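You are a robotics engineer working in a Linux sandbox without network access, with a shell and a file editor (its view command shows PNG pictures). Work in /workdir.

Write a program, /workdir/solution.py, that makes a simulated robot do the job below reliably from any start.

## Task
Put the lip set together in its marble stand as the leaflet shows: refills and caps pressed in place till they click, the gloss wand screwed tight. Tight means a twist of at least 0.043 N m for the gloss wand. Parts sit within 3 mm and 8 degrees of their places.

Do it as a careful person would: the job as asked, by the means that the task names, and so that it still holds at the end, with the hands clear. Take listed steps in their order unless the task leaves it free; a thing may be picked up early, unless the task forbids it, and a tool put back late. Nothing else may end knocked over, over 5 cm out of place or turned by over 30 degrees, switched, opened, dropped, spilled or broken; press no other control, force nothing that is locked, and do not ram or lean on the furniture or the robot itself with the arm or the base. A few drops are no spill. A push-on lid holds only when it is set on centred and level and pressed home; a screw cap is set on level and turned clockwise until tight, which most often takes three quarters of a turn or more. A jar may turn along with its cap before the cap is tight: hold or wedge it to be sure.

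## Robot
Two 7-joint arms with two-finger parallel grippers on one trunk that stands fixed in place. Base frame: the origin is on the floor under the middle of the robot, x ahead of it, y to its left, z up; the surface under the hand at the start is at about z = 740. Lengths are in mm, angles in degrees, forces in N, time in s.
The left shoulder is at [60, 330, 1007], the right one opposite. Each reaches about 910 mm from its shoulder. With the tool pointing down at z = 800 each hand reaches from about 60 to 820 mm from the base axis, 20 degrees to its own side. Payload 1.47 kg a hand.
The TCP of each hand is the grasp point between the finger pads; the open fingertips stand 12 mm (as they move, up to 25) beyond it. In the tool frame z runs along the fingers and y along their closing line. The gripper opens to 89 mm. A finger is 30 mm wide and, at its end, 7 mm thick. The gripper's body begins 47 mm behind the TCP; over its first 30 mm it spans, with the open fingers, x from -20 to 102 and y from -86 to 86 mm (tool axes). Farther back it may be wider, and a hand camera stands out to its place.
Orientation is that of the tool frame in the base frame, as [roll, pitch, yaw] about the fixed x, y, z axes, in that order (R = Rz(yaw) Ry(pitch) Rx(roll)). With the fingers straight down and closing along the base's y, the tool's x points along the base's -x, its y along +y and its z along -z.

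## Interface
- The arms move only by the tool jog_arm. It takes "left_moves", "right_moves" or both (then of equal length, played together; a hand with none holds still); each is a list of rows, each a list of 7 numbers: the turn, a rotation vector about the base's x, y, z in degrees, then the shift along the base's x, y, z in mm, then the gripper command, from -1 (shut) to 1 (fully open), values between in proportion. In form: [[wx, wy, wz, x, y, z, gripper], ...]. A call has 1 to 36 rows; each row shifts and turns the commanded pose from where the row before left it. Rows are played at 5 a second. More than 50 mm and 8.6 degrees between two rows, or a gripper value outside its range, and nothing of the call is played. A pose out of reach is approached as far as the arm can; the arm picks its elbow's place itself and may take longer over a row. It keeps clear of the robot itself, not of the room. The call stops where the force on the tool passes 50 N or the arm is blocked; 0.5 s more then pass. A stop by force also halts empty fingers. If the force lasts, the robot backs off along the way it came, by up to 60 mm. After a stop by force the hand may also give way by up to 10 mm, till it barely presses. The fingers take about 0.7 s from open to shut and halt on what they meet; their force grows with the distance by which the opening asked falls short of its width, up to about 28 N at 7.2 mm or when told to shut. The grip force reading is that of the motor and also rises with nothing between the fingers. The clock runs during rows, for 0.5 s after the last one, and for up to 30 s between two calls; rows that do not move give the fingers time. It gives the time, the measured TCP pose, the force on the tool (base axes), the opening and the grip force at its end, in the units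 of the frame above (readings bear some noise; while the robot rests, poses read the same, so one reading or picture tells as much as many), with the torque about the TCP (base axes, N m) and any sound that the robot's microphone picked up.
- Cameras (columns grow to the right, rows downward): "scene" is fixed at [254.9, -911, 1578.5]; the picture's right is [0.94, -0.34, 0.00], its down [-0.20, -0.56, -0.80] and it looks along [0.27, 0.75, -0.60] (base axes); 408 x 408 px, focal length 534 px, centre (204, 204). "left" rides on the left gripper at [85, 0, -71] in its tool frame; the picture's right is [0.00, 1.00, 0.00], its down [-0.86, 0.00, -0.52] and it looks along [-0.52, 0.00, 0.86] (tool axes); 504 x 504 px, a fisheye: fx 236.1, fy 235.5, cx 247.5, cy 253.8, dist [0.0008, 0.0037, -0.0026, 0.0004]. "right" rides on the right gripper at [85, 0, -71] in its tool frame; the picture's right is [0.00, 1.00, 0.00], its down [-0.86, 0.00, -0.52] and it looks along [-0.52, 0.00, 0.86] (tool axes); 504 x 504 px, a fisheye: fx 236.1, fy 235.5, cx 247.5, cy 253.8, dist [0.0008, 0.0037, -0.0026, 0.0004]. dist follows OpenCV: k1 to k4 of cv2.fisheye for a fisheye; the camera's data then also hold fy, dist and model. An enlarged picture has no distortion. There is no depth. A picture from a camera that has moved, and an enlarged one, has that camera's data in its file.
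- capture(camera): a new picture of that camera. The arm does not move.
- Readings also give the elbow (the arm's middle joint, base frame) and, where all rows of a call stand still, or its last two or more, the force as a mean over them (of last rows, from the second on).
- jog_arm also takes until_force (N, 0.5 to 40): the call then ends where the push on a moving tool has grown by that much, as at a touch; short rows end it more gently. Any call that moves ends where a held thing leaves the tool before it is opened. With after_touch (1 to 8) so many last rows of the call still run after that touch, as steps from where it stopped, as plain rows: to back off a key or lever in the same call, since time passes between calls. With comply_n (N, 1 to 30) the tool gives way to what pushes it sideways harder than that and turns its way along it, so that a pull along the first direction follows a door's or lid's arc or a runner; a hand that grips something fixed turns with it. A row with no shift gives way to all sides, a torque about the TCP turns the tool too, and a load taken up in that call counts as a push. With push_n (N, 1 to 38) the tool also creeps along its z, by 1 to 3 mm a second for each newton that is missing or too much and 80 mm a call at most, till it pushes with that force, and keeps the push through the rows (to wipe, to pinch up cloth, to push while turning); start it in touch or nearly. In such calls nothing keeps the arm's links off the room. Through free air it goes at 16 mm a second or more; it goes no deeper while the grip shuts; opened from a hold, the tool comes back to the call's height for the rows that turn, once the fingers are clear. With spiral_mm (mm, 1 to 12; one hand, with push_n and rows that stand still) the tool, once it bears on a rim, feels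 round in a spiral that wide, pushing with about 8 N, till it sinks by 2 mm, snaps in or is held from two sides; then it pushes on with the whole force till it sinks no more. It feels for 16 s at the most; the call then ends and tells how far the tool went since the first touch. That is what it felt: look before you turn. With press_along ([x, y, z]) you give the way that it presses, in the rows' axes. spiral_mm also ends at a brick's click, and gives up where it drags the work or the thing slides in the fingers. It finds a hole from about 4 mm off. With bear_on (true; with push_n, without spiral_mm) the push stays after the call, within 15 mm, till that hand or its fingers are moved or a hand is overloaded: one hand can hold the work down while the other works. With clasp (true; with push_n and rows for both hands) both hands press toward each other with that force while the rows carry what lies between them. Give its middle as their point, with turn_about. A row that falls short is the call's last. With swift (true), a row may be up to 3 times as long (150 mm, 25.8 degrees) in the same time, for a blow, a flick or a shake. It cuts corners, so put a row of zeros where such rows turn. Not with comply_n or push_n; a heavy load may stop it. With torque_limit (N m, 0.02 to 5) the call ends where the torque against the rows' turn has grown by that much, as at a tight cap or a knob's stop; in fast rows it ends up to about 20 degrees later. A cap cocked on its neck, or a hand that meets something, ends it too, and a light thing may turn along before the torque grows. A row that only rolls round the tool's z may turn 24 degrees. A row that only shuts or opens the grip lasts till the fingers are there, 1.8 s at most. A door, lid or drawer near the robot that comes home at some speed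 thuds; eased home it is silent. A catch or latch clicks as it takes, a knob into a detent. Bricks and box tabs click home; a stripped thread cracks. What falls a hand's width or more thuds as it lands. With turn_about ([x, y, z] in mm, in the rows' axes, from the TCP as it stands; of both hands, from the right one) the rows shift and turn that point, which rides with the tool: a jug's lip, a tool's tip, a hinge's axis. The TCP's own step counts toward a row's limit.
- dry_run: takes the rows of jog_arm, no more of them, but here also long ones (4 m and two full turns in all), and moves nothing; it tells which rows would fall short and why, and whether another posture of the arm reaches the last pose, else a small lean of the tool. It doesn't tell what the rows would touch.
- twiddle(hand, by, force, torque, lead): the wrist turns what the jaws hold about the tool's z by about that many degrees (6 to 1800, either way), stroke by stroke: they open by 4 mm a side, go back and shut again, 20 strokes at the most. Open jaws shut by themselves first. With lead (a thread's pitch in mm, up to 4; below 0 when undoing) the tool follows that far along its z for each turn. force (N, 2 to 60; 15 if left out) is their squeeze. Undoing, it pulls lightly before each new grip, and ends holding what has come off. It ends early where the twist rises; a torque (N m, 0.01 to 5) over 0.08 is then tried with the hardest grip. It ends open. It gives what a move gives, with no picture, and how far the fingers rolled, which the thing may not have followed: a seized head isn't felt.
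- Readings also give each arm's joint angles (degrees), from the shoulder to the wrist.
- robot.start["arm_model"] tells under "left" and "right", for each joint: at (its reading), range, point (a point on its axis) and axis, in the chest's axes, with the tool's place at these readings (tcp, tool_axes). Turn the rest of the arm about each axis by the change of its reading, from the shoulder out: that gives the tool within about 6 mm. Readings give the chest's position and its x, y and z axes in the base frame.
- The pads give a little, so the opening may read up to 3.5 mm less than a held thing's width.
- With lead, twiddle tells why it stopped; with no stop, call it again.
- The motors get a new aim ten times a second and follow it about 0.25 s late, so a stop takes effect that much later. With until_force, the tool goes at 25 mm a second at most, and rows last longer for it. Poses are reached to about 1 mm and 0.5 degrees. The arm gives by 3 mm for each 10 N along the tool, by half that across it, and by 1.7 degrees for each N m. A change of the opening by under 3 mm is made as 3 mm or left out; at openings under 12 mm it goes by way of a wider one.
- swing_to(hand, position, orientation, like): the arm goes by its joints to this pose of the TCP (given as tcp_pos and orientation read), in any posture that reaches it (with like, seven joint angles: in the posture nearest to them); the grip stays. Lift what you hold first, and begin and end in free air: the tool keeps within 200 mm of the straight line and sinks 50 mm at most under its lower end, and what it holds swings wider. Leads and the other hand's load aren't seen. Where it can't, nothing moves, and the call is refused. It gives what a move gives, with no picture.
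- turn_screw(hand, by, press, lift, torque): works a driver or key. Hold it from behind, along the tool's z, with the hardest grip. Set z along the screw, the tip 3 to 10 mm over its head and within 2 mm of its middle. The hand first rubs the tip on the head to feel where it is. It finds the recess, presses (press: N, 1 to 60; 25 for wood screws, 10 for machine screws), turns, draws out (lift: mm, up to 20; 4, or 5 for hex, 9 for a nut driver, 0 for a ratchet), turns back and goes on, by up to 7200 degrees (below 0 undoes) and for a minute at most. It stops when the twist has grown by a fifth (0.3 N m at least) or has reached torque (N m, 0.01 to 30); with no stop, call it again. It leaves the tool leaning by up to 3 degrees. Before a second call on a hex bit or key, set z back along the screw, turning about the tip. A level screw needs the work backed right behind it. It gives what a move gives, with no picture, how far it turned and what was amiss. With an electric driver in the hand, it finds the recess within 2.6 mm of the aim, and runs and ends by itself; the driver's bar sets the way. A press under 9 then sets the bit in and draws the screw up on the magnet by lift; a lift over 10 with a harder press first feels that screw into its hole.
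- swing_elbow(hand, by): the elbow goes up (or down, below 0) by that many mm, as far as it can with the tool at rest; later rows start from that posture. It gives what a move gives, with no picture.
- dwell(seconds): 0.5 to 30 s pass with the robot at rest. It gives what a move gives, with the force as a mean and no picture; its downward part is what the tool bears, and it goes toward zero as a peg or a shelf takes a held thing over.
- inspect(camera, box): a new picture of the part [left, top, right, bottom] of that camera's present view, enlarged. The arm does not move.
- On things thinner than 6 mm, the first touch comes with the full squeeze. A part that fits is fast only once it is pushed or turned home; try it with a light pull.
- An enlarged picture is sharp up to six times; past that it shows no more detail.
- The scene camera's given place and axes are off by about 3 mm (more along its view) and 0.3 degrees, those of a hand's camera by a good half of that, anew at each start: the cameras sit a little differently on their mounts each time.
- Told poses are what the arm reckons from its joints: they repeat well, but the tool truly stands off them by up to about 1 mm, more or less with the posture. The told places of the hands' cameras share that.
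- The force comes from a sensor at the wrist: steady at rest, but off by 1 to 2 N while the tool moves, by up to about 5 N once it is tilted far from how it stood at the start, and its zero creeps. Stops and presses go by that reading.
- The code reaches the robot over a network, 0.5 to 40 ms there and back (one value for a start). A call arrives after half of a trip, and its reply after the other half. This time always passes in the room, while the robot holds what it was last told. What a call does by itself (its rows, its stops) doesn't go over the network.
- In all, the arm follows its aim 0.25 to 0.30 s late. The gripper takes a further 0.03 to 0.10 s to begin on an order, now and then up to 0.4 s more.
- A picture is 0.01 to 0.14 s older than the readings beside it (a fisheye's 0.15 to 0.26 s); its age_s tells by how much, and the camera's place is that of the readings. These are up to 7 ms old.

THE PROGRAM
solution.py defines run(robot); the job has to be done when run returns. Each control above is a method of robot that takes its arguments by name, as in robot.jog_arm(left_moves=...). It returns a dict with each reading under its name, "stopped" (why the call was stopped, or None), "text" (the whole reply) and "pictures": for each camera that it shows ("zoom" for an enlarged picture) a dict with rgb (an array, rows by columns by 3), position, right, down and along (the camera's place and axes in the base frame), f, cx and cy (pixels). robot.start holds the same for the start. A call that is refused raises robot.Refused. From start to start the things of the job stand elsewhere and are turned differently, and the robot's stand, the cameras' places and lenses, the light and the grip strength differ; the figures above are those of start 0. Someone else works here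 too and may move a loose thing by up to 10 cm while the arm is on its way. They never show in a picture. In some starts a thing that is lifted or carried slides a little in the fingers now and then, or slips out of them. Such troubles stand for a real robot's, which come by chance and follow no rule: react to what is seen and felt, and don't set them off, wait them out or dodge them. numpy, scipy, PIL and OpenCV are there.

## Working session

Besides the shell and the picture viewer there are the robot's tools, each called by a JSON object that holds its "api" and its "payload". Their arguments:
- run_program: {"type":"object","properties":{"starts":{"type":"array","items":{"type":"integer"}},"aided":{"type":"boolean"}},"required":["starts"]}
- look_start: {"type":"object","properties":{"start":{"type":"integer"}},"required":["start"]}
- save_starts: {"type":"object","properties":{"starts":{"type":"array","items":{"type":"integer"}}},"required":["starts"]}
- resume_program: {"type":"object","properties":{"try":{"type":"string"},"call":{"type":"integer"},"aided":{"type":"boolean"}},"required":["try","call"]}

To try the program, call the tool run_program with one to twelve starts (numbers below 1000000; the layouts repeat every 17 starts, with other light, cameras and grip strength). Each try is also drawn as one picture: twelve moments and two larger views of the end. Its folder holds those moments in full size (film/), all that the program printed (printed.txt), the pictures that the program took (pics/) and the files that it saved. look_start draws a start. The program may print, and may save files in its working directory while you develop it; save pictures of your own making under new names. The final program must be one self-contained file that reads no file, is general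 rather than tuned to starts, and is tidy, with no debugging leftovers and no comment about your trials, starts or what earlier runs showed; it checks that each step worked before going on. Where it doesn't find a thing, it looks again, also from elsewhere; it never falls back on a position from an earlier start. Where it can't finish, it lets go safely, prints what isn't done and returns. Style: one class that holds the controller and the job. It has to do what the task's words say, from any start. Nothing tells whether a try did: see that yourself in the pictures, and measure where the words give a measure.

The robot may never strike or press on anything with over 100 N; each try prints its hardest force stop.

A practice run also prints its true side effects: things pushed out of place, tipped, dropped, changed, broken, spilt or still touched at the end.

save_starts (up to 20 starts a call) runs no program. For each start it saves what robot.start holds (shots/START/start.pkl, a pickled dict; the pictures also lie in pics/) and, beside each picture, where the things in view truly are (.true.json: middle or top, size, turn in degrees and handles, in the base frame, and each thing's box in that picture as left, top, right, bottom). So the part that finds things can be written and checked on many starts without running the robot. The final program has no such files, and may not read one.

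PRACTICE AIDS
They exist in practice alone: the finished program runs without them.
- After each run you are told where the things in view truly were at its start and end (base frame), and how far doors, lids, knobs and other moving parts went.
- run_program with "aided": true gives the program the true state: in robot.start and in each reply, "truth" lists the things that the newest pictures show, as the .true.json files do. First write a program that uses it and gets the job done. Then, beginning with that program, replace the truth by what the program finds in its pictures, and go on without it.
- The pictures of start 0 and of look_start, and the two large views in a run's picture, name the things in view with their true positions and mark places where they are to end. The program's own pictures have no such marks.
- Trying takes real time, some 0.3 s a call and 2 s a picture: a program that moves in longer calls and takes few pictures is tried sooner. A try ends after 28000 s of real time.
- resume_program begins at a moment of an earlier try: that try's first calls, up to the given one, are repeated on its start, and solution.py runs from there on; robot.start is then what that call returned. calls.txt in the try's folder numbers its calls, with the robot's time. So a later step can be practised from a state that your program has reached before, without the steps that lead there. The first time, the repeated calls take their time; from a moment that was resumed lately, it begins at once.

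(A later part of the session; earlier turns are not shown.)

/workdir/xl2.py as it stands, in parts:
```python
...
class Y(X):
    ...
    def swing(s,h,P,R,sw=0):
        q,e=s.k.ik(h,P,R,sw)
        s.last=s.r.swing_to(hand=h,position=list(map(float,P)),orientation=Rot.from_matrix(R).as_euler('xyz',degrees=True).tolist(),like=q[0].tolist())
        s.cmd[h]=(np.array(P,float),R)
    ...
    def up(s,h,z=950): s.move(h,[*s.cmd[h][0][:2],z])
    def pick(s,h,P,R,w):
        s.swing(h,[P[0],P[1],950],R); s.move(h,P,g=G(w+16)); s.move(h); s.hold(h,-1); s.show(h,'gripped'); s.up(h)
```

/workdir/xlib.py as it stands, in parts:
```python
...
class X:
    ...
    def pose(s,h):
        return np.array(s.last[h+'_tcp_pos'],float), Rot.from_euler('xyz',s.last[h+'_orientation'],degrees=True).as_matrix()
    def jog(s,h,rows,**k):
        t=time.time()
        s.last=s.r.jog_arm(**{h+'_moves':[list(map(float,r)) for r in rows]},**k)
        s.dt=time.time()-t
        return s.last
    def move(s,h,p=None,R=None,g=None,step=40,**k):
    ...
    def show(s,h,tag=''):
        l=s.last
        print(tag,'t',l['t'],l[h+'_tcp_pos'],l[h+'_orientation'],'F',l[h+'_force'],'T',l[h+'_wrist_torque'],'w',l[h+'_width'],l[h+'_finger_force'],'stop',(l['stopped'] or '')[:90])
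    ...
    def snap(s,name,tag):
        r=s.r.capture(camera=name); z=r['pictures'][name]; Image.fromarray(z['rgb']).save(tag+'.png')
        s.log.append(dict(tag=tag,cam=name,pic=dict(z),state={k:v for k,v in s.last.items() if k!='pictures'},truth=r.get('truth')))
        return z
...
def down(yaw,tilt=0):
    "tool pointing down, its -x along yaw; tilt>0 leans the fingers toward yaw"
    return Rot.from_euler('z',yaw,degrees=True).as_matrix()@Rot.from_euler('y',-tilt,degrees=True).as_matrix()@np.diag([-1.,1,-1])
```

View /workdir/pics/m1.png

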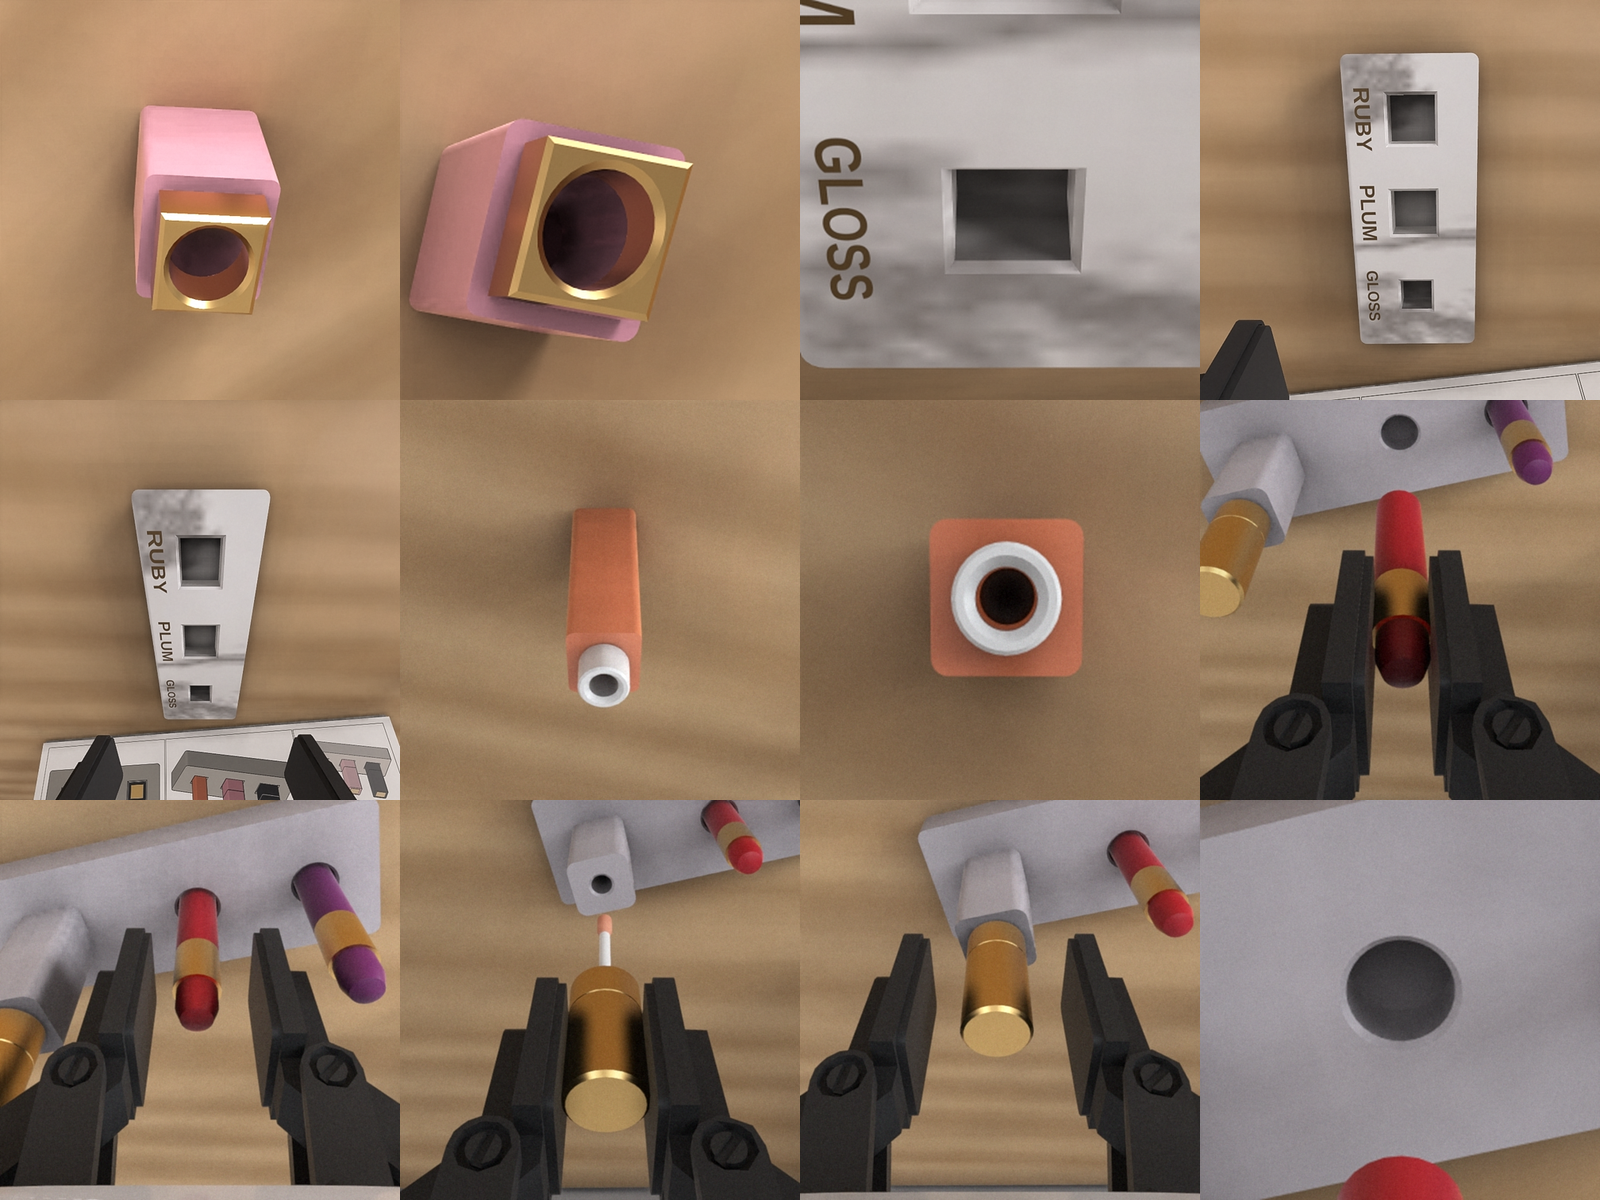

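View /workdir/pics/m2.png

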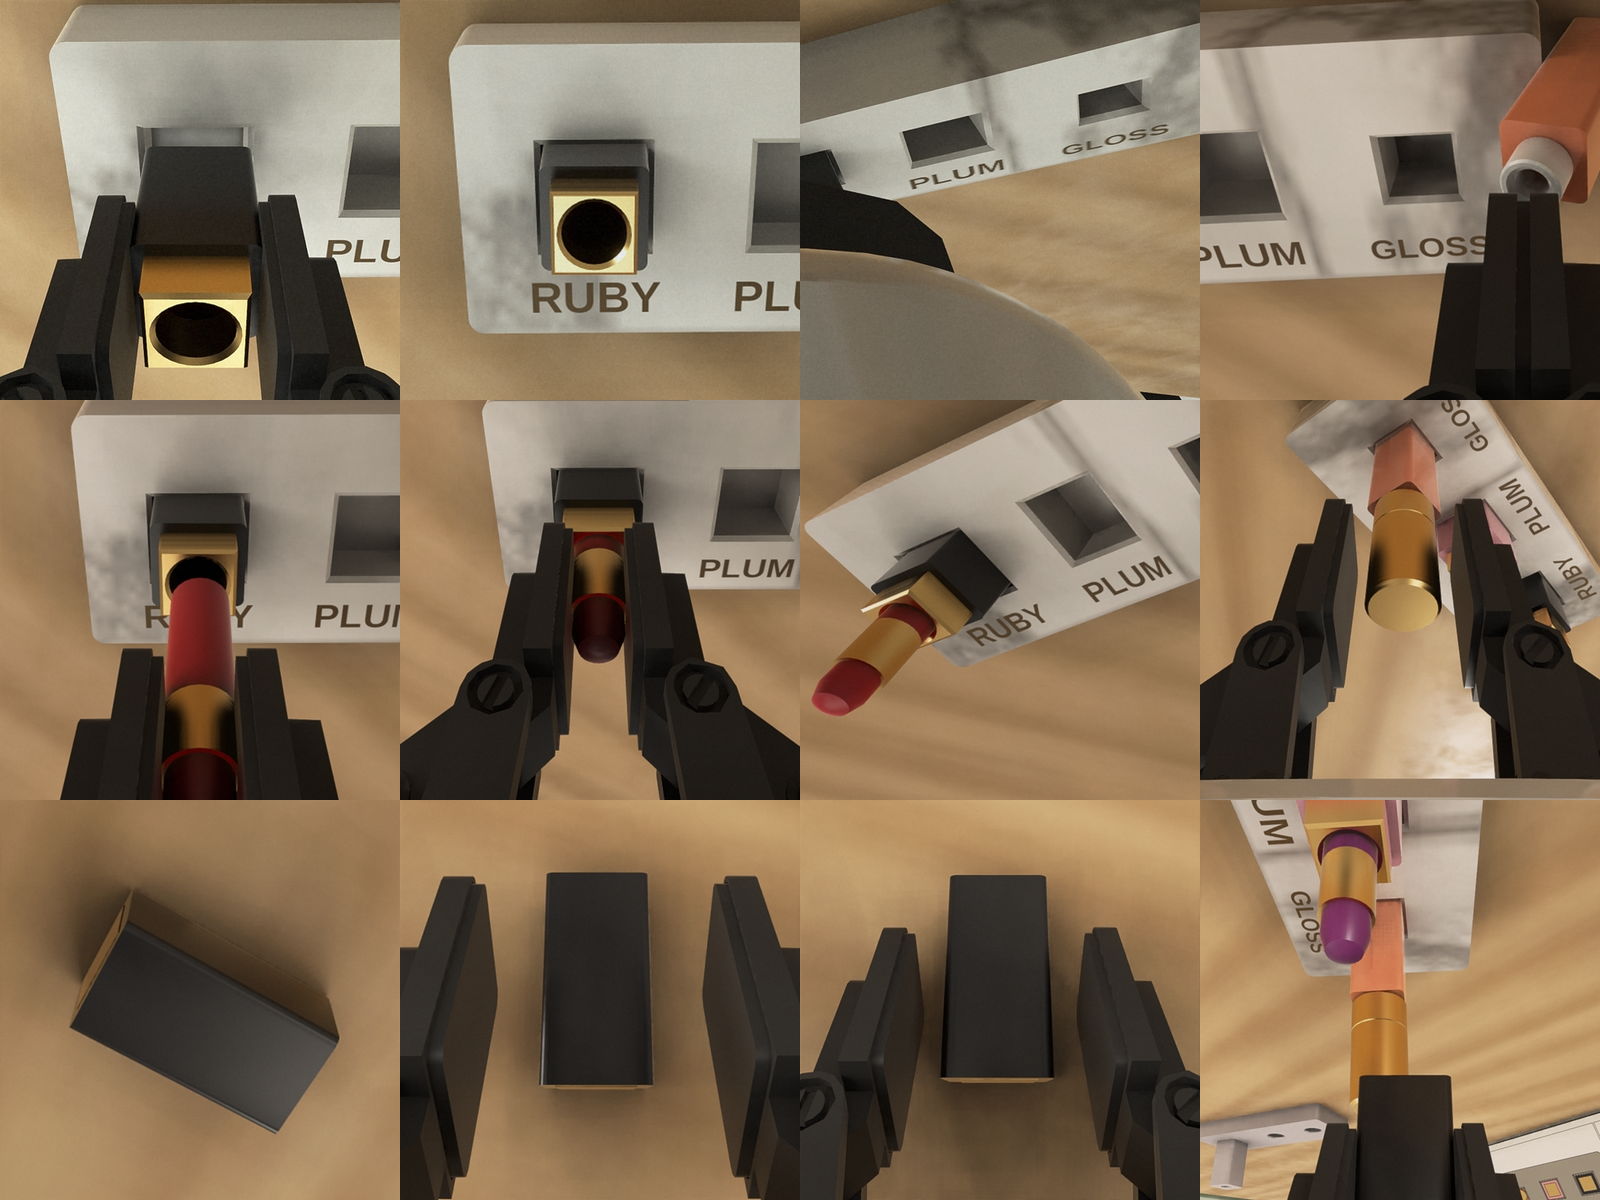

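View /workdir/runs/005_start9/front_all.png

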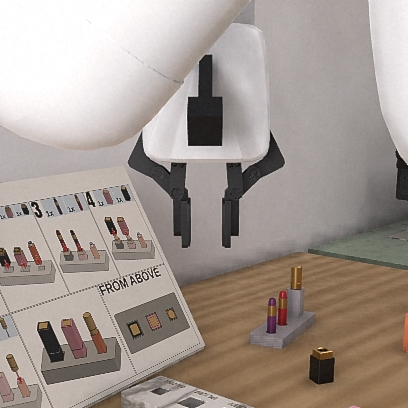

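View /workdir/runs/005_start9/side_all.png

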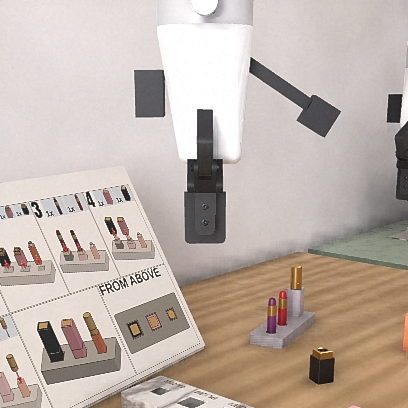

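```bash
cd /workdir; python3 -c "
import pickle
s=pickle.load(open('shots/7/start.pkl','rb'))
print(s.keys()); print(s['arm_model']); print({k:v for k,v in s['pictures']['left'].items() if k!='rgb'})
"; sed -n '/^def run/,$p' runs/005_start9/solution.py
```

```text
dict_keys(['stopped', 'text', 't', 'left_tcp_pos', 'left_orientation', 'left_force', 'left_wrist_torque', 'left_width', 'left_finger_force', 'left_joint angles', 'left_elbow', 'right_tcp_pos', 'right_orientation', 'right_force', 'right_wrist_torque', 'right_width', 'right_finger_force', 'right_joint angles', 'right_elbow', 'chest position', 'chest axes', 'pictures', 'arm_model'])
{'left': {'at': [42.25, -14.58, -4.44, 113.29, -1.11, 81.24, -141.85], 'range': [[-175.0, 175.0], [-116.0, 118.0], [-175.0, 175.0], [-3.0, 181.0], [-175.0, 175.0], [-95.0, 178.0], [-175.0, 175.0]], 'point': [[60.0, 330.0, 0.0], [60.0, 330.0, 0.0], [5.4, 379.6, 283.6], [45.6, 348.5, 296.7], [322.1, 133.5, 321.2], [322.1, 133.5, 321.2], [381.9, 86.5, 224.2]], 'axis': [[0.0, 0.0, -1.0], [0.6723, 0.7403, 0.0], [0.1864, -0.1693, -0.9678], [0.6149, 0.7884, -0.0195], [-0.7775, 0.6102, 0.1521], [0.6173, 0.7867, -0.0003], [0.0001, 0.0003, 1.0]], 'slides': [False, False, False, False, False, False, False], 'tcp': [381.9, 86.5, 74.4], 'tool_axes': [[-1.0, -0.0005, 0.0001], [-0.0005, 1.0, -0.0003], [-0.0001, -0.0003, -1.0]]}, 'right': {'at': [75.3, -40.86, -42.94, 124.81, -26.52, 87.87, -138.61], 'range': [[-175.0, 175.0], [-116.0, 118.0], [-175.0, 175.0], [-3.0, 181.0], [-175.0, 175.0], [-95.0, 178.0], [-175.0, 175.0]], 'point': [[60.0, -330.0, 0.0], [60.0, -330.0, 0.0], [11.4, -515.4, 221.6], [53.3, -496.4, 246.8], [335.4, -294.8, 302.8], [335.4, -294.8, 302.8], [392.5, -244.8, 205.7]], 'axis': [[0.0, 0.0, 1.0], [-0.9673, 0.2537, 0.0], [-0.166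, -0.6328, 0.7564], [-0.5774, 0.6841, 0.4456], [0.7511, 0.6591, -0.0386], [-0.6596, 0.7516, -0.0006], [-0.0007, -0.0014, -1.0]], 'slides': [False, False, False, False, False, False, False], 'tcp': [392.4, -245.1, 55.9], 'tool_axes': [[-1.0, 0.0022, 0.0007], [0.0022, 1.0, -0.0014], [-0.0007, -0.0014, -1.0]]}}
{'position': array([ 296.3,   86.2, 1152.1]), 'right': array([-9.e-04,  1.e+00,  3.e-04]), 'down': array([8.566e-01, 6.000e-04, 5.160e-01]), 'along': array([ 5.159e-01,  7.000e-04, -8.566e-01]), 'f': 236.1, 'cx': 247.5, 'cy': 253.8, 'fy': 235.5, 'dist': array([ 0.0008,  0.0037, -0.0026,  0.0004]), 'model': 'fisheye', 'age_s': 0.153}
def run(robot):
    x=X(robot); h='left'
    cam=robot.start['pictures']['scene']
    c=cam['position']; a=cam['along']; yaw=np.degrees(np.arctan2(a[1],a[0]))
    P=c+np.array([a[0],a[1],0])/np.hypot(a[0],a[1])*620; P[2]=1020
    r=x.move(h,P,down(yaw+90)); print(r['text']); print(list(r.keys()), type(r['pictures']), list(r['pictures'].keys()), x.dt)
    x.zoom('scene',P+[0,0,110],170,'side_all')
    x.zoom('scene',P+[0,0,35],90,'side_open')
    x.hold(h,-0.4); x.show(h); print(x.dt)
    x.zoom('scene',P+[0,0,35],90,'side_25')
    x.move(h,P,down(yaw)); x.show(h)
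    x.zoom('scene',P+[0,0,110],170,'front_all')
    for g in [-1,-0.7,-0.4,-0.1,0.3,1]:
        x.hold(h,g); x.show(h,str(g))
        x.zoom('scene',P+[0,0,25],90,f'front_{g}')
        x.zoom(h,P+[0,0,-5],65,f'own_{g}')
    print(x.last['text'])
    x.save()
```

```bash
cd /workdir; cat xlib.py kin.py xl2.py > solution.py; cat >> solution.py <<'EOF'
def run(robot):
    x=Y(robot); h='right'
    x.swing('left',[330,520,1050],down(210))
    T=[t for t in robot.start['truth']]
    x.swing(h,[560,-200,1020],down(180,20)); x.snap(h,'s0'); x.last=x.r.capture(camera=h)
    T=x.last['truth']
    hold=[t for t in T if 'holder' in t['name']][0]
    items=[t for t in T if 'refill' in t['name'] and 'holder' not in t['name']]+[t for t in T if 'wand' in t['name']]
    for k,(t,hgt) in enumerate(zip(items,(20,100,60))):
        P=np.array(t['centre']); P[2]=807 if 'refill' in t['name'] else 835
        R=down(hold['yaw']+90+180)
        x.pick(h,P,R,19)
        Q=np.array([430+60*k,-420+0*k,950.])
        x.move(h,Q,step=20)
        Q[2]=740+hgt+(P[2]-t['foot_top_z'][0]); x.move(h,Q,step=20)
        x.jog(h,[[0,0,0,0,15,0,-1],[0,0,0,0,15,0,0],[0,0,0,0,15,0,0],[0,0,0,0,15,10,0]]); x.show(h,'dropped')
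        x.cmd[h]=x.pose(h); x.grip[h]=1; x.up(h,950)
        for i in range(3):
            x.last=x.r.capture(camera=h)
            print('  t',x.last['t'],[(a['name'][-6:],a['centre'],a['yaw'],a['tilt']) for a in x.last['truth'] if a['name']==t['name']])
            x.r.dwell(seconds=3)
    x.snap(h,'end')
EOF
```

```text
(no output)
```

{"api": "run_program", "payload": {"starts": [6,11,13], "aided": true}}

```text
start 6: the program crashed; ended at 23 s after 14 calls; force stops 0; side effects: none; picture: runs/014_start6/film.png
truly, at the start (base frame, mm): marble lipstick stand middle [603.0, -16.0, 753.0], turned 9.0 degrees; lipstick case middle [730.0, 109.0, 762.0], turned 23.0 degrees; lipstick case middle [554.0, 227.0, 762.0], turned -97.0 degrees; lip gloss tube middle [719.0, -152.0, 772.0], turned -92.0 degrees; lipstick refill middle [583.0, -158.0, 778.0], turned -60.0 degrees; square lipstick cap middle [579.0, 79.0, 752.0], turned 20.0 degrees; lipstick refill middle [561.0, -120.0, 778.0], turned -60.0 degrees; square lipstick cap middle [395.0, 224.0, 752.0], turned -69.0 degrees; gloss wand middle [611.0, -207.0, 799.0], turned -60.0 degrees; refill holder middle [587.0, -165.0, 771.0], turned -60.0 degrees
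truly, at the end (base frame, mm): marble lipstick stand middle [603.0, -16.0, 753.0], turned 9.0 degrees; lipstick case middle [730.0, 109.0, 762.0], turned 23.0 degrees; lipstick case middle [554.0, 227.0, 762.0], turned -97.0 degrees; lip gloss tube middle [719.0, -152.0, 772.0], turned -92.0 degrees; lipstick refill middle [392.0, -381.0, 747.0], turned -113.0 degrees; square lipstick cap middle [579.0, 79.0, 752.0], turned 20.0 degrees; lipstick refill middle [561.0, -120.0, 778.0], turned -60.0 degrees; square lipstick cap middle [395.0, 224.0, 752.0], turned -69.0 degrees; gloss wand middle [611.0, -207.0, 799.0], turned -60.0 degrees; refill holder middle [587.0, -165.0, 771.0], turned -60.0 degrees
gripped t 12.4 [583.0, -158.0, 806.3] [179.8, -0.1, 30.2] F [-0.2, -0.1, 0.3] T [-0.02, 0.01, 0.0] w 14.0 22.0 stop 
dropped t 21.2 [429.7, -360.7, 833.7] [179.7, -0.1, 30.2] F [0.1, 0.0, 0.0] T [0.01, 0.01, 0.0] w 43.9 0.0 stop 
Traceback (most recent call last):
  File "solution.py", line 141, in run
    print('  t',x.last['t'],[(a['name'][-6:],a['centre'],a['yaw'],a['tilt']) for a in x.last['truth'] if a['name']==t['name']])
                ~~~~~~^^^^^
KeyError: 't'

start 11: the program crashed; ended at 23 s after 14 calls; force stops 0; side effects: none; picture: runs/014_start11/film.png
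truly, at the start (base frame, mm): marble lipstick stand middle [526.0, 103.0, 753.0], turned -177.0 degrees; lipstick case middle [518.0, -51.0, 762.0], turned -36.0 degrees; lipstick case middle [589.0, 14.0, 762.0], turned 80.0 degrees; lip gloss tube middle [742.0, -77.0, 772.0], turned -163.0 degrees; lipstick refill middle [636.0, -98.0, 778.0], turned -103.0 degrees; square lipstick cap middle [573.0, 216.0, 752.0], turned -157.0 degrees; lipstick refill middle [646.0, -55.0, 778.0], turned -103.0 degrees; square lipstick cap middle [750.0, 113.0, 752.0], turned 177.0 degrees; gloss wand middle [623.0, -152.0, 799.0], turned -103.0 degrees; refill holder middle [634.0, -106.0, 771.0], turned -103.0 degrees
truly, at the end (base frame, mm): marble lipstick stand middle [526.0, 103.0, 753.0], turned -177.0 degrees; lipstick case middle [518.0, -51.0, 762.0], turned -36.0 degrees; lipstick case middle [589.0, 14.0, 762.0], turned 80.0 degrees; lip gloss tube middle [742.0, -77.0, 772.0], turned -163.0 degrees; lipstick refill middle [442.0, -383.0, 747.0], turned -11.0 degrees; square lipstick cap middle [573.0, 216.0, 752.0], turned -157.0 degrees; lipstick refill middle [646.0, -55.0, 778.0], turned -103.0 degrees; square lipstick cap middle [750.0, 113.0, 752.0], turned 177.0 degrees; gloss wand middle [623.0, -152.0, 799.0], turned -103.0 degrees; refill holder middle [634.0, -106.0, 771.0], turned -103.0 degrees
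gripped t 12.4 [636.0, -98.2, 806.7] [-179.8, 0.0, -13.0] F [0.0, 0.2, -0.1] T [-0.03, 0.0, 0.0] w 14.0 27.8 stop 
dropped t 21.9 [429.9, -360.3, 833.1] [-179.9, -0.1, -12.9] F [0.1, 0.0, 0.0] T [0.0, 0.01, -0.01] w 44.9 0.1 stop 
Traceback (most recent call last):
  File "solution.py", line 141, in run
    print('  t',x.last['t'],[(a['name'][-6:],a['centre'],a['yaw'],a['tilt']) for a in x.last['truth'] if a['name']==t['name']])
                ~~~~~~^^^^^
KeyError: 't'

start 13: the program crashed; ended at 23 s after 14 calls; force stops 0; side effects: none; picture: runs/014_start13/film.png
truly, at the start (base frame, mm): marble lipstick stand middle [502.0, 57.0, 753.0], turned 92.0 degrees; lipstick case middle [686.0, 159.0, 762.0], turned 146.0 degrees; lipstick case middle [641.0, 275.0, 762.0], turned 60.0 degrees; lip gloss tube middle [673.0, -31.0, 772.0], turned -154.0 degrees; lipstick refill middle [626.0, -143.0, 778.0], turned -62.0 degrees; square lipstick cap middle [758.0, 254.0, 752.0], turned 101.0 degrees; lipstick refill middle [605.0, -104.0, 778.0], turned -62.0 degrees; square lipstick cap middle [516.0, 292.0, 752.0], turned 73.0 degrees; gloss wand middle [652.0, -192.0, 799.0], turned -62.0 degrees; refill holder middle [630.0, -150.0, 771.0], turned -62.0 degrees
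truly, at the end (base frame, mm): marble lipstick stand middle [502.0, 57.0, 753.0], turned 92.0 degrees; lipstick case middle [686.0, 159.0, 762.0], turned 146.0 degrees; lipstick case middle [641.0, 275.0, 762.0], turned 60.0 degrees; lip gloss tube middle [673.0, -31.0, 772.0], turned -154.0 degrees; lipstick refill middle [416.0, -379.0, 747.0], turned -166.0 degrees; square lipstick cap middle [758.0, 254.0, 752.0], turned 101.0 degrees; lipstick refill middle [605.0, -105.0, 778.0], turned -62.0 degrees; square lipstick cap middle [516.0, 292.0, 752.0], turned 73.0 degrees; gloss wand middle [652.0, -193.0, 799.0], turned -62.0 degrees; refill holder middle [629.0, -151.0, 771.0], turned -62.0 degrees
gripped t 12.5 [625.7, -142.9, 807.4] [-179.9, -0.2, 28.0] F [-0.6, 1.1, 1.7] T [0.04, 0.05, 0.01] w 14.0 27.9 stop 
dropped t 21.4 [430.3, -360.3, 833.7] [-180.0, -0.1, 27.9] F [-0.1, 0.0, 0.2] T [0.0, -0.01, 0.01] w 44.8 0.1 stop 
Traceback (most recent call last):
  File "solution.py", line 141, in run
    print('  t',x.last['t'],[(a['name'][-6:],a['centre'],a['yaw'],a['tilt']) for a in x.last['truth'] if a['name']==t['name']])
                ~~~~~~^^^^^
KeyError: 't'
```

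```bash
cd /workdir; python3 - <<'EOF'
s=open('solution.py').read()
s=s.replace("x.last=x.r.capture(camera=h)\n    T=x.last['truth']","T=x.r.capture(camera=h)['truth']")
s=s.replace("""            x.last=x.r.capture(camera=h)
            print('  t',x.last['t'],[(a['name'][-6:],a['centre'],a['yaw'],a['tilt']) for a in x.last['truth'] if a['name']==t['name']])""","""            c=x.r.capture(camera=h)
            print('  t',list(c),[(a['name'][-6:],a['centre'],a['yaw'],a['tilt']) for a in c['truth'] if a['name']==t['name']])""")
open('solution.py','w').write(s)
EOF
```

```text
(no output)
```

{"api": "run_program", "payload": {"starts": [6,11,13], "aided": true}}

```text
start 6: the program ran to its end; ended at 84 s after 50 calls; force stops 0; side effects: none; picture: runs/015_start6/film.png
truly, at the start (base frame, mm): marble lipstick stand middle [603.0, -16.0, 753.0], turned 9.0 degrees; lipstick case middle [730.0, 109.0, 762.0], turned 23.0 degrees; lipstick case middle [554.0, 227.0, 762.0], turned -97.0 degrees; lip gloss tube middle [719.0, -152.0, 772.0], turned -92.0 degrees; lipstick refill middle [583.0, -158.0, 778.0], turned -60.0 degrees; square lipstick cap middle [579.0, 79.0, 752.0], turned 20.0 degrees; lipstick refill middle [561.0, -120.0, 778.0], turned -60.0 degrees; square lipstick cap middle [395.0, 224.0, 752.0], turned -69.0 degrees; gloss wand middle [611.0, -207.0, 799.0], turned -60.0 degrees; refill holder middle [587.0, -165.0, 771.0], turned -60.0 degrees
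truly, at the end (base frame, mm): marble lipstick stand middle [603.0, -16.0, 753.0], turned 9.0 degrees; lipstick case middle [730.0, 109.0, 762.0], turned 23.0 degrees; lipstick case middle [554.0, 227.0, 762.0], turned -97.0 degrees; lip gloss tube middle [719.0, -152.0, 772.0], turned -92.0 degrees; lipstick refill middle [423.0, -373.0, 747.0], turned 15.0 degrees; square lipstick cap middle [579.0, 79.0, 752.0], turned 20.0 degrees; lipstick refill middle [511.0, -431.0, 747.0], turned 35.0 degrees; square lipstick cap middle [395.0, 224.0, 752.0], turned -69.0 degrees; gloss wand middle [549.0, -422.0, 750.0], turned -1.0 degrees; refill holder middle [586.0, -165.0, 771.0], turned -59.0 degrees
gripped t 12.5 [582.8, -158.0, 807.0] [-179.8, 0.1, 30.1] F [-0.1, 0.1, 0.1] T [-0.02, -0.01, 0.0] w 14.0 21.9 stop 
dropped t 21.2 [429.4, -360.1, 833.5] [-180.0, 0.1, 30.0] F [0.1, -0.1, -0.1] T [0.01, 0.01, -0.01] w 43.9 0.1 stop 
  t ['stopped', 'text', 'taken', 'truth', 'pictures'] [('refill', [423.0, -373.0, 747.0], 15.0, 90), ('refill', [561.0, -120.0, 778.0], -60.0, 0)]
  t ['stopped', 'text', 'taken', 'truth', 'pictures'] [('refill', [423.0, -373.0, 747.0], 15.0, 90), ('refill', [561.0, -120.0, 778.0], -60.0, 0)]
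  t ['stopped', 'text', 'taken', 'truth', 'pictures'] [('refill', [423.0, -373.0, 747.0], 15.0, 90), ('refill', [561.0, -120.0, 778.0], -60.0, 0)]
gripped t 38.3 [560.7, -120.0, 806.8] [179.8, -0.1, 29.9] F [0.4, 0.0, 0.2] T [-0.02, 0.04, 0.0] w 14.0 22.0 stop 
dropped t 46.3 [490.8, -360.3, 912.8] [179.8, -0.1, 29.8] F [0.2, 0.1, -0.1] T [-0.01, 0.03, 0.0] w 44.7 0.2 stop 
    >> ['heard: thud'] ['heard']
  t ['stopped', 'text', 'taken', 'truth', 'pictures'] [('refill', [423.0, -373.0, 747.0], 15.0, 90), ('refill', [511.0, -431.0, 747.0], 35.0, 90)]
  t ['stopped', 'text', 'taken', 'truth', 'pictures'] [('refill', [423.0, -373.0, 747.0], 15.0, 90), ('refill', [511.0, -431.0, 747.0], 35.0, 90)]
  t ['stopped', 'text', 'taken', 'truth', 'pictures'] [('refill', [423.0, -373.0, 747.0], 15.0, 90), ('refill', [511.0, -431.0, 747.0], 35.0, 90)]
gripped t 64.7 [611.0, -206.5, 834.7] [-180.0, -0.1, 30.1] F [0.5, 0.1, -0.2] T [-0.01, 0.07, 0.0] w 18.7 21.7 stop 
dropped t 71.9 [549.6, -360.7, 886.0] [-180.0, -0.1, 30.0] F [0.2, -0.1, -0.2] T [0.01, 0.04, -0.01] w 43.9 0.1 stop 
  t ['stopped', 'text', 'taken', 'truth', 'pictures'] [('s wand', [549.0, -422.0, 750.0], -1.0, 90)]
  t ['stopped', 'text', 'taken', 'truth', 'pictures'] [('s wand', [549.0, -422.0, 750.0], -1.0, 90)]
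  t ['stopped', 'text', 'taken', 'truth', 'pictures'] [('s wand', [549.0, -422.0, 750.0], -1.0, 90)]

start 11: the program ran to its end; ended at 87 s after 50 calls; force stops 0; side effects: none; picture: runs/015_start11/film.png
truly, at the start (base frame, mm): marble lipstick stand middle [526.0, 103.0, 753.0], turned -177.0 degrees; lipstick case middle [518.0, -51.0, 762.0], turned -36.0 degrees; lipstick case middle [589.0, 14.0, 762.0], turned 80.0 degrees; lip gloss tube middle [742.0, -77.0, 772.0], turned -163.0 degrees; lipstick refill middle [636.0, -98.0, 778.0], turned -103.0 degrees; square lipstick cap middle [573.0, 216.0, 752.0], turned -157.0 degrees; lipstick refill middle [646.0, -55.0, 778.0], turned -103.0 degrees; square lipstick cap middle [750.0, 113.0, 752.0], turned 177.0 degrees; gloss wand middle [623.0, -152.0, 799.0], turned -103.0 degrees; refill holder middle [634.0, -106.0, 771.0], turned -103.0 degrees
truly, at the end (base frame, mm): marble lipstick stand middle [526.0, 103.0, 753.0], turned -177.0 degrees; lipstick case middle [518.0, -51.0, 762.0], turned -36.0 degrees; lipstick case middle [589.0, 14.0, 762.0], turned 80.0 degrees; lip gloss tube middle [742.0, -77.0, 772.0], turned -163.0 degrees; lipstick refill middle [435.0, -375.0, 747.0], turned 171.0 degrees; square lipstick cap middle [573.0, 216.0, 752.0], turned -157.0 degrees; lipstick refill middle [460.0, -497.0, 747.0], turned 167.0 degrees; square lipstick cap middle [750.0, 113.0, 752.0], turned 177.0 degrees; gloss wand middle [563.0, -358.0, 750.0], turned 164.0 degrees; refill holder middle [634.0, -105.0, 771.0], turned -103.0 degrees
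gripped t 12.4 [636.0, -98.2, 806.7] [-179.8, 0.0, -13.0] F [0.0, 0.2, -0.1] T [-0.03, 0.0, 0.0] w 14.0 27.8 stop 
dropped t 21.9 [430.0, -359.9, 833.2] [-179.9, -0.1, -12.9] F [0.0, -0.1, -0.1] T [0.01, 0.0, -0.01] w 44.9 0.1 stop 
  t ['stopped', 'text', 'taken', 'truth', 'pictures'] [('refill', [435.0, -375.0, 747.0], 171.0, 90), ('refill', [646.0, -55.0, 778.0], -103.0, 0)]
  t ['stopped', 'text', 'taken', 'truth', 'pictures'] [('refill', [435.0, -375.0, 747.0], 171.0, 90), ('refill', [646.0, -55.0, 778.0], -103.0, 0)]
  t ['stopped', 'text', 'taken', 'truth', 'pictures'] [('refill', [435.0, -375.0, 747.0], 171.0, 90), ('refill', [646.0, -55.0, 778.0], -103.0, 0)]
gripped t 41.0 [645.9, -55.3, 807.2] [179.9, -0.1, -13.0] F [0.0, 0.1, 0.0] T [-0.02, 0.02, 0.0] w 14.0 28.0 stop 
dropped t 49.8 [490.1, -358.8, 913.2] [179.9, -0.1, -13.0] F [-0.1, 0.0, -0.3] T [0.02, -0.02, 0.0] w 44.9 0.0 stop 
    >> ['heard: thud'] ['heard']
  t ['stopped', 'text', 'taken', 'truth', 'pictures'] [('refill', [435.0, -375.0, 747.0], 171.0, 90), ('refill', [460.0, -497.0, 747.0], 167.0, 90)]
  t ['stopped', 'text', 'taken', 'truth', 'pictures'] [('refill', [435.0, -375.0, 747.0], 171.0, 90), ('refill', [460.0, -497.0, 747.0], 167.0, 90)]
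  t ['stopped', 'text', 'taken', 'truth', 'pictures'] [('refill', [435.0, -375.0, 747.0], 171.0, 90), ('refill', [460.0, -497.0, 747.0], 167.0, 90)]
gripped t 67.8 [622.9, -152.1, 835.4] [179.9, -0.1, -13.0] F [0.0, -0.2, 0.0] T [0.03, 0.01, -0.01] w 18.9 27.8 stop 
dropped t 75.3 [549.4, -359.2, 886.1] [179.9, -0.1, -13.0] F [0.0, -0.3, 0.0] T [0.04, 0.01, 0.0] w 43.9 0.1 stop 
  t ['stopped', 'text', 'taken', 'truth', 'pictures'] [('s wand', [563.0, -358.0, 750.0], 164.0, 90)]
  t ['stopped', 'text', 'taken', 'truth', 'pictures'] [('s wand', [563.0, -358.0, 750.0], 164.0, 90)]
  t ['stopped', 'text', 'taken', 'truth', 'pictures'] [('s wand', [563.0, -358.0, 750.0], 164.0, 90)]

start 13: the program ran to its end; ended at 84 s after 50 calls; force stops 0; side effects: none; picture: runs/015_start13/film.png
truly, at the start (base frame, mm): marble lipstick stand middle [502.0, 57.0, 753.0], turned 92.0 degrees; lipstick case middle [686.0, 159.0, 762.0], turned 146.0 degrees; lipstick case middle [641.0, 275.0, 762.0], turned 60.0 degrees; lip gloss tube middle [673.0, -31.0, 772.0], turned -154.0 degrees; lipstick refill middle [626.0, -143.0, 778.0], turned -62.0 degrees; square lipstick cap middle [758.0, 254.0, 752.0], turned 101.0 degrees; lipstick refill middle [605.0, -104.0, 778.0], turned -62.0 degrees; square lipstick cap middle [516.0, 292.0, 752.0], turned 73.0 degrees; gloss wand middle [652.0, -192.0, 799.0], turned -62.0 degrees; refill holder middle [630.0, -150.0, 771.0], turned -62.0 degrees
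truly, at the end (base frame, mm): marble lipstick stand middle [502.0, 57.0, 753.0], turned 92.0 degrees; lipstick case middle [686.0, 159.0, 762.0], turned 146.0 degrees; lipstick case middle [641.0, 275.0, 762.0], turned 60.0 degrees; lip gloss tube middle [673.0, -31.0, 772.0], turned -154.0 degrees; lipstick refill middle [416.0, -379.0, 747.0], turned -166.0 degrees; square lipstick cap middle [758.0, 254.0, 752.0], turned 101.0 degrees; lipstick refill middle [482.0, -363.0, 747.0], turned -149.0 degrees; square lipstick cap middle [516.0, 292.0, 752.0], turned 73.0 degrees; gloss wand middle [537.0, -352.0, 750.0], turned 17.0 degrees; refill holder middle [629.0, -151.0, 771.0], turned -61.0 degrees
gripped t 12.5 [625.7, -142.9, 807.4] [-179.9, -0.2, 28.0] F [-0.6, 1.1, 1.7] T [0.04, 0.05, 0.01] w 14.0 27.9 stop 
dropped t 21.4 [430.3, -360.3, 833.7] [-180.0, -0.1, 27.9] F [-0.1, 0.0, 0.2] T [0.0, -0.01, 0.01] w 44.8 0.1 stop 
  t ['stopped', 'text', 'taken', 'truth', 'pictures'] [('refill', [416.0, -379.0, 747.0], -166.0, 90), ('refill', [605.0, -105.0, 778.0], -62.0, 0)]
  t ['stopped', 'text', 'taken', 'truth', 'pictures'] [('refill', [416.0, -379.0, 747.0], -166.0, 90), ('refill', [605.0, -105.0, 778.0], -62.0, 0)]
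  t ['stopped', 'text', 'taken', 'truth', 'pictures'] [('refill', [416.0, -379.0, 747.0], -166.0, 90), ('refill', [605.0, -105.0, 778.0], -62.0, 0)]
gripped t 40.3 [605.2, -103.5, 807.0] [179.8, 0.0, 28.2] F [-0.1, 0.2, 0.2] T [0.01, -0.01, 0.0] w 14.0 27.7 stop 
dropped t 48.4 [489.4, -359.9, 912.8] [179.7, 0.0, 28.2] F [-0.1, 0.0, -0.1] T [0.0, -0.01, 0.01] w 44.8 0.0 stop 
  t ['stopped', 'text', 'taken', 'truth', 'pictures'] [('refill', [416.0, -379.0, 747.0], -166.0, 90), ('refill', [482.0, -363.0, 747.0], -149.0, 90)]
  t ['stopped', 'text', 'taken', 'truth', 'pictures'] [('refill', [416.0, -379.0, 747.0], -166.0, 90), ('refill', [482.0, -363.0, 747.0], -149.0, 90)]
  t ['stopped', 'text', 'taken', 'truth', 'pictures'] [('refill', [416.0, -379.0, 747.0], -166.0, 90), ('refill', [482.0, -363.0, 747.0], -149.0, 90)]
gripped t 64.7 [651.6, -192.0, 834.9] [179.9, 0.2, 27.9] F [0.0, 0.0, -0.2] T [-0.03, -0.01, 0.02] w 18.8 28.3 stop 
dropped t 72.0 [550.5, -358.9, 886.5] [-180.0, 0.0, 27.9] F [-0.1, -0.2, -0.3] T [0.03, -0.02, 0.0] w 44.0 0.1 stop 
  t ['stopped', 'text', 'taken', 'truth', 'pictures'] [('s wand', [537.0, -352.0, 750.0], 17.0, 90)]
  t ['stopped', 'text', 'taken', 'truth', 'pictures'] [('s wand', [537.0, -352.0, 750.0], 17.0, 90)]
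  t ['stopped', 'text', 'taken', 'truth', 'pictures'] [('s wand', [537.0, -352.0, 750.0], 17.0, 90)]
```

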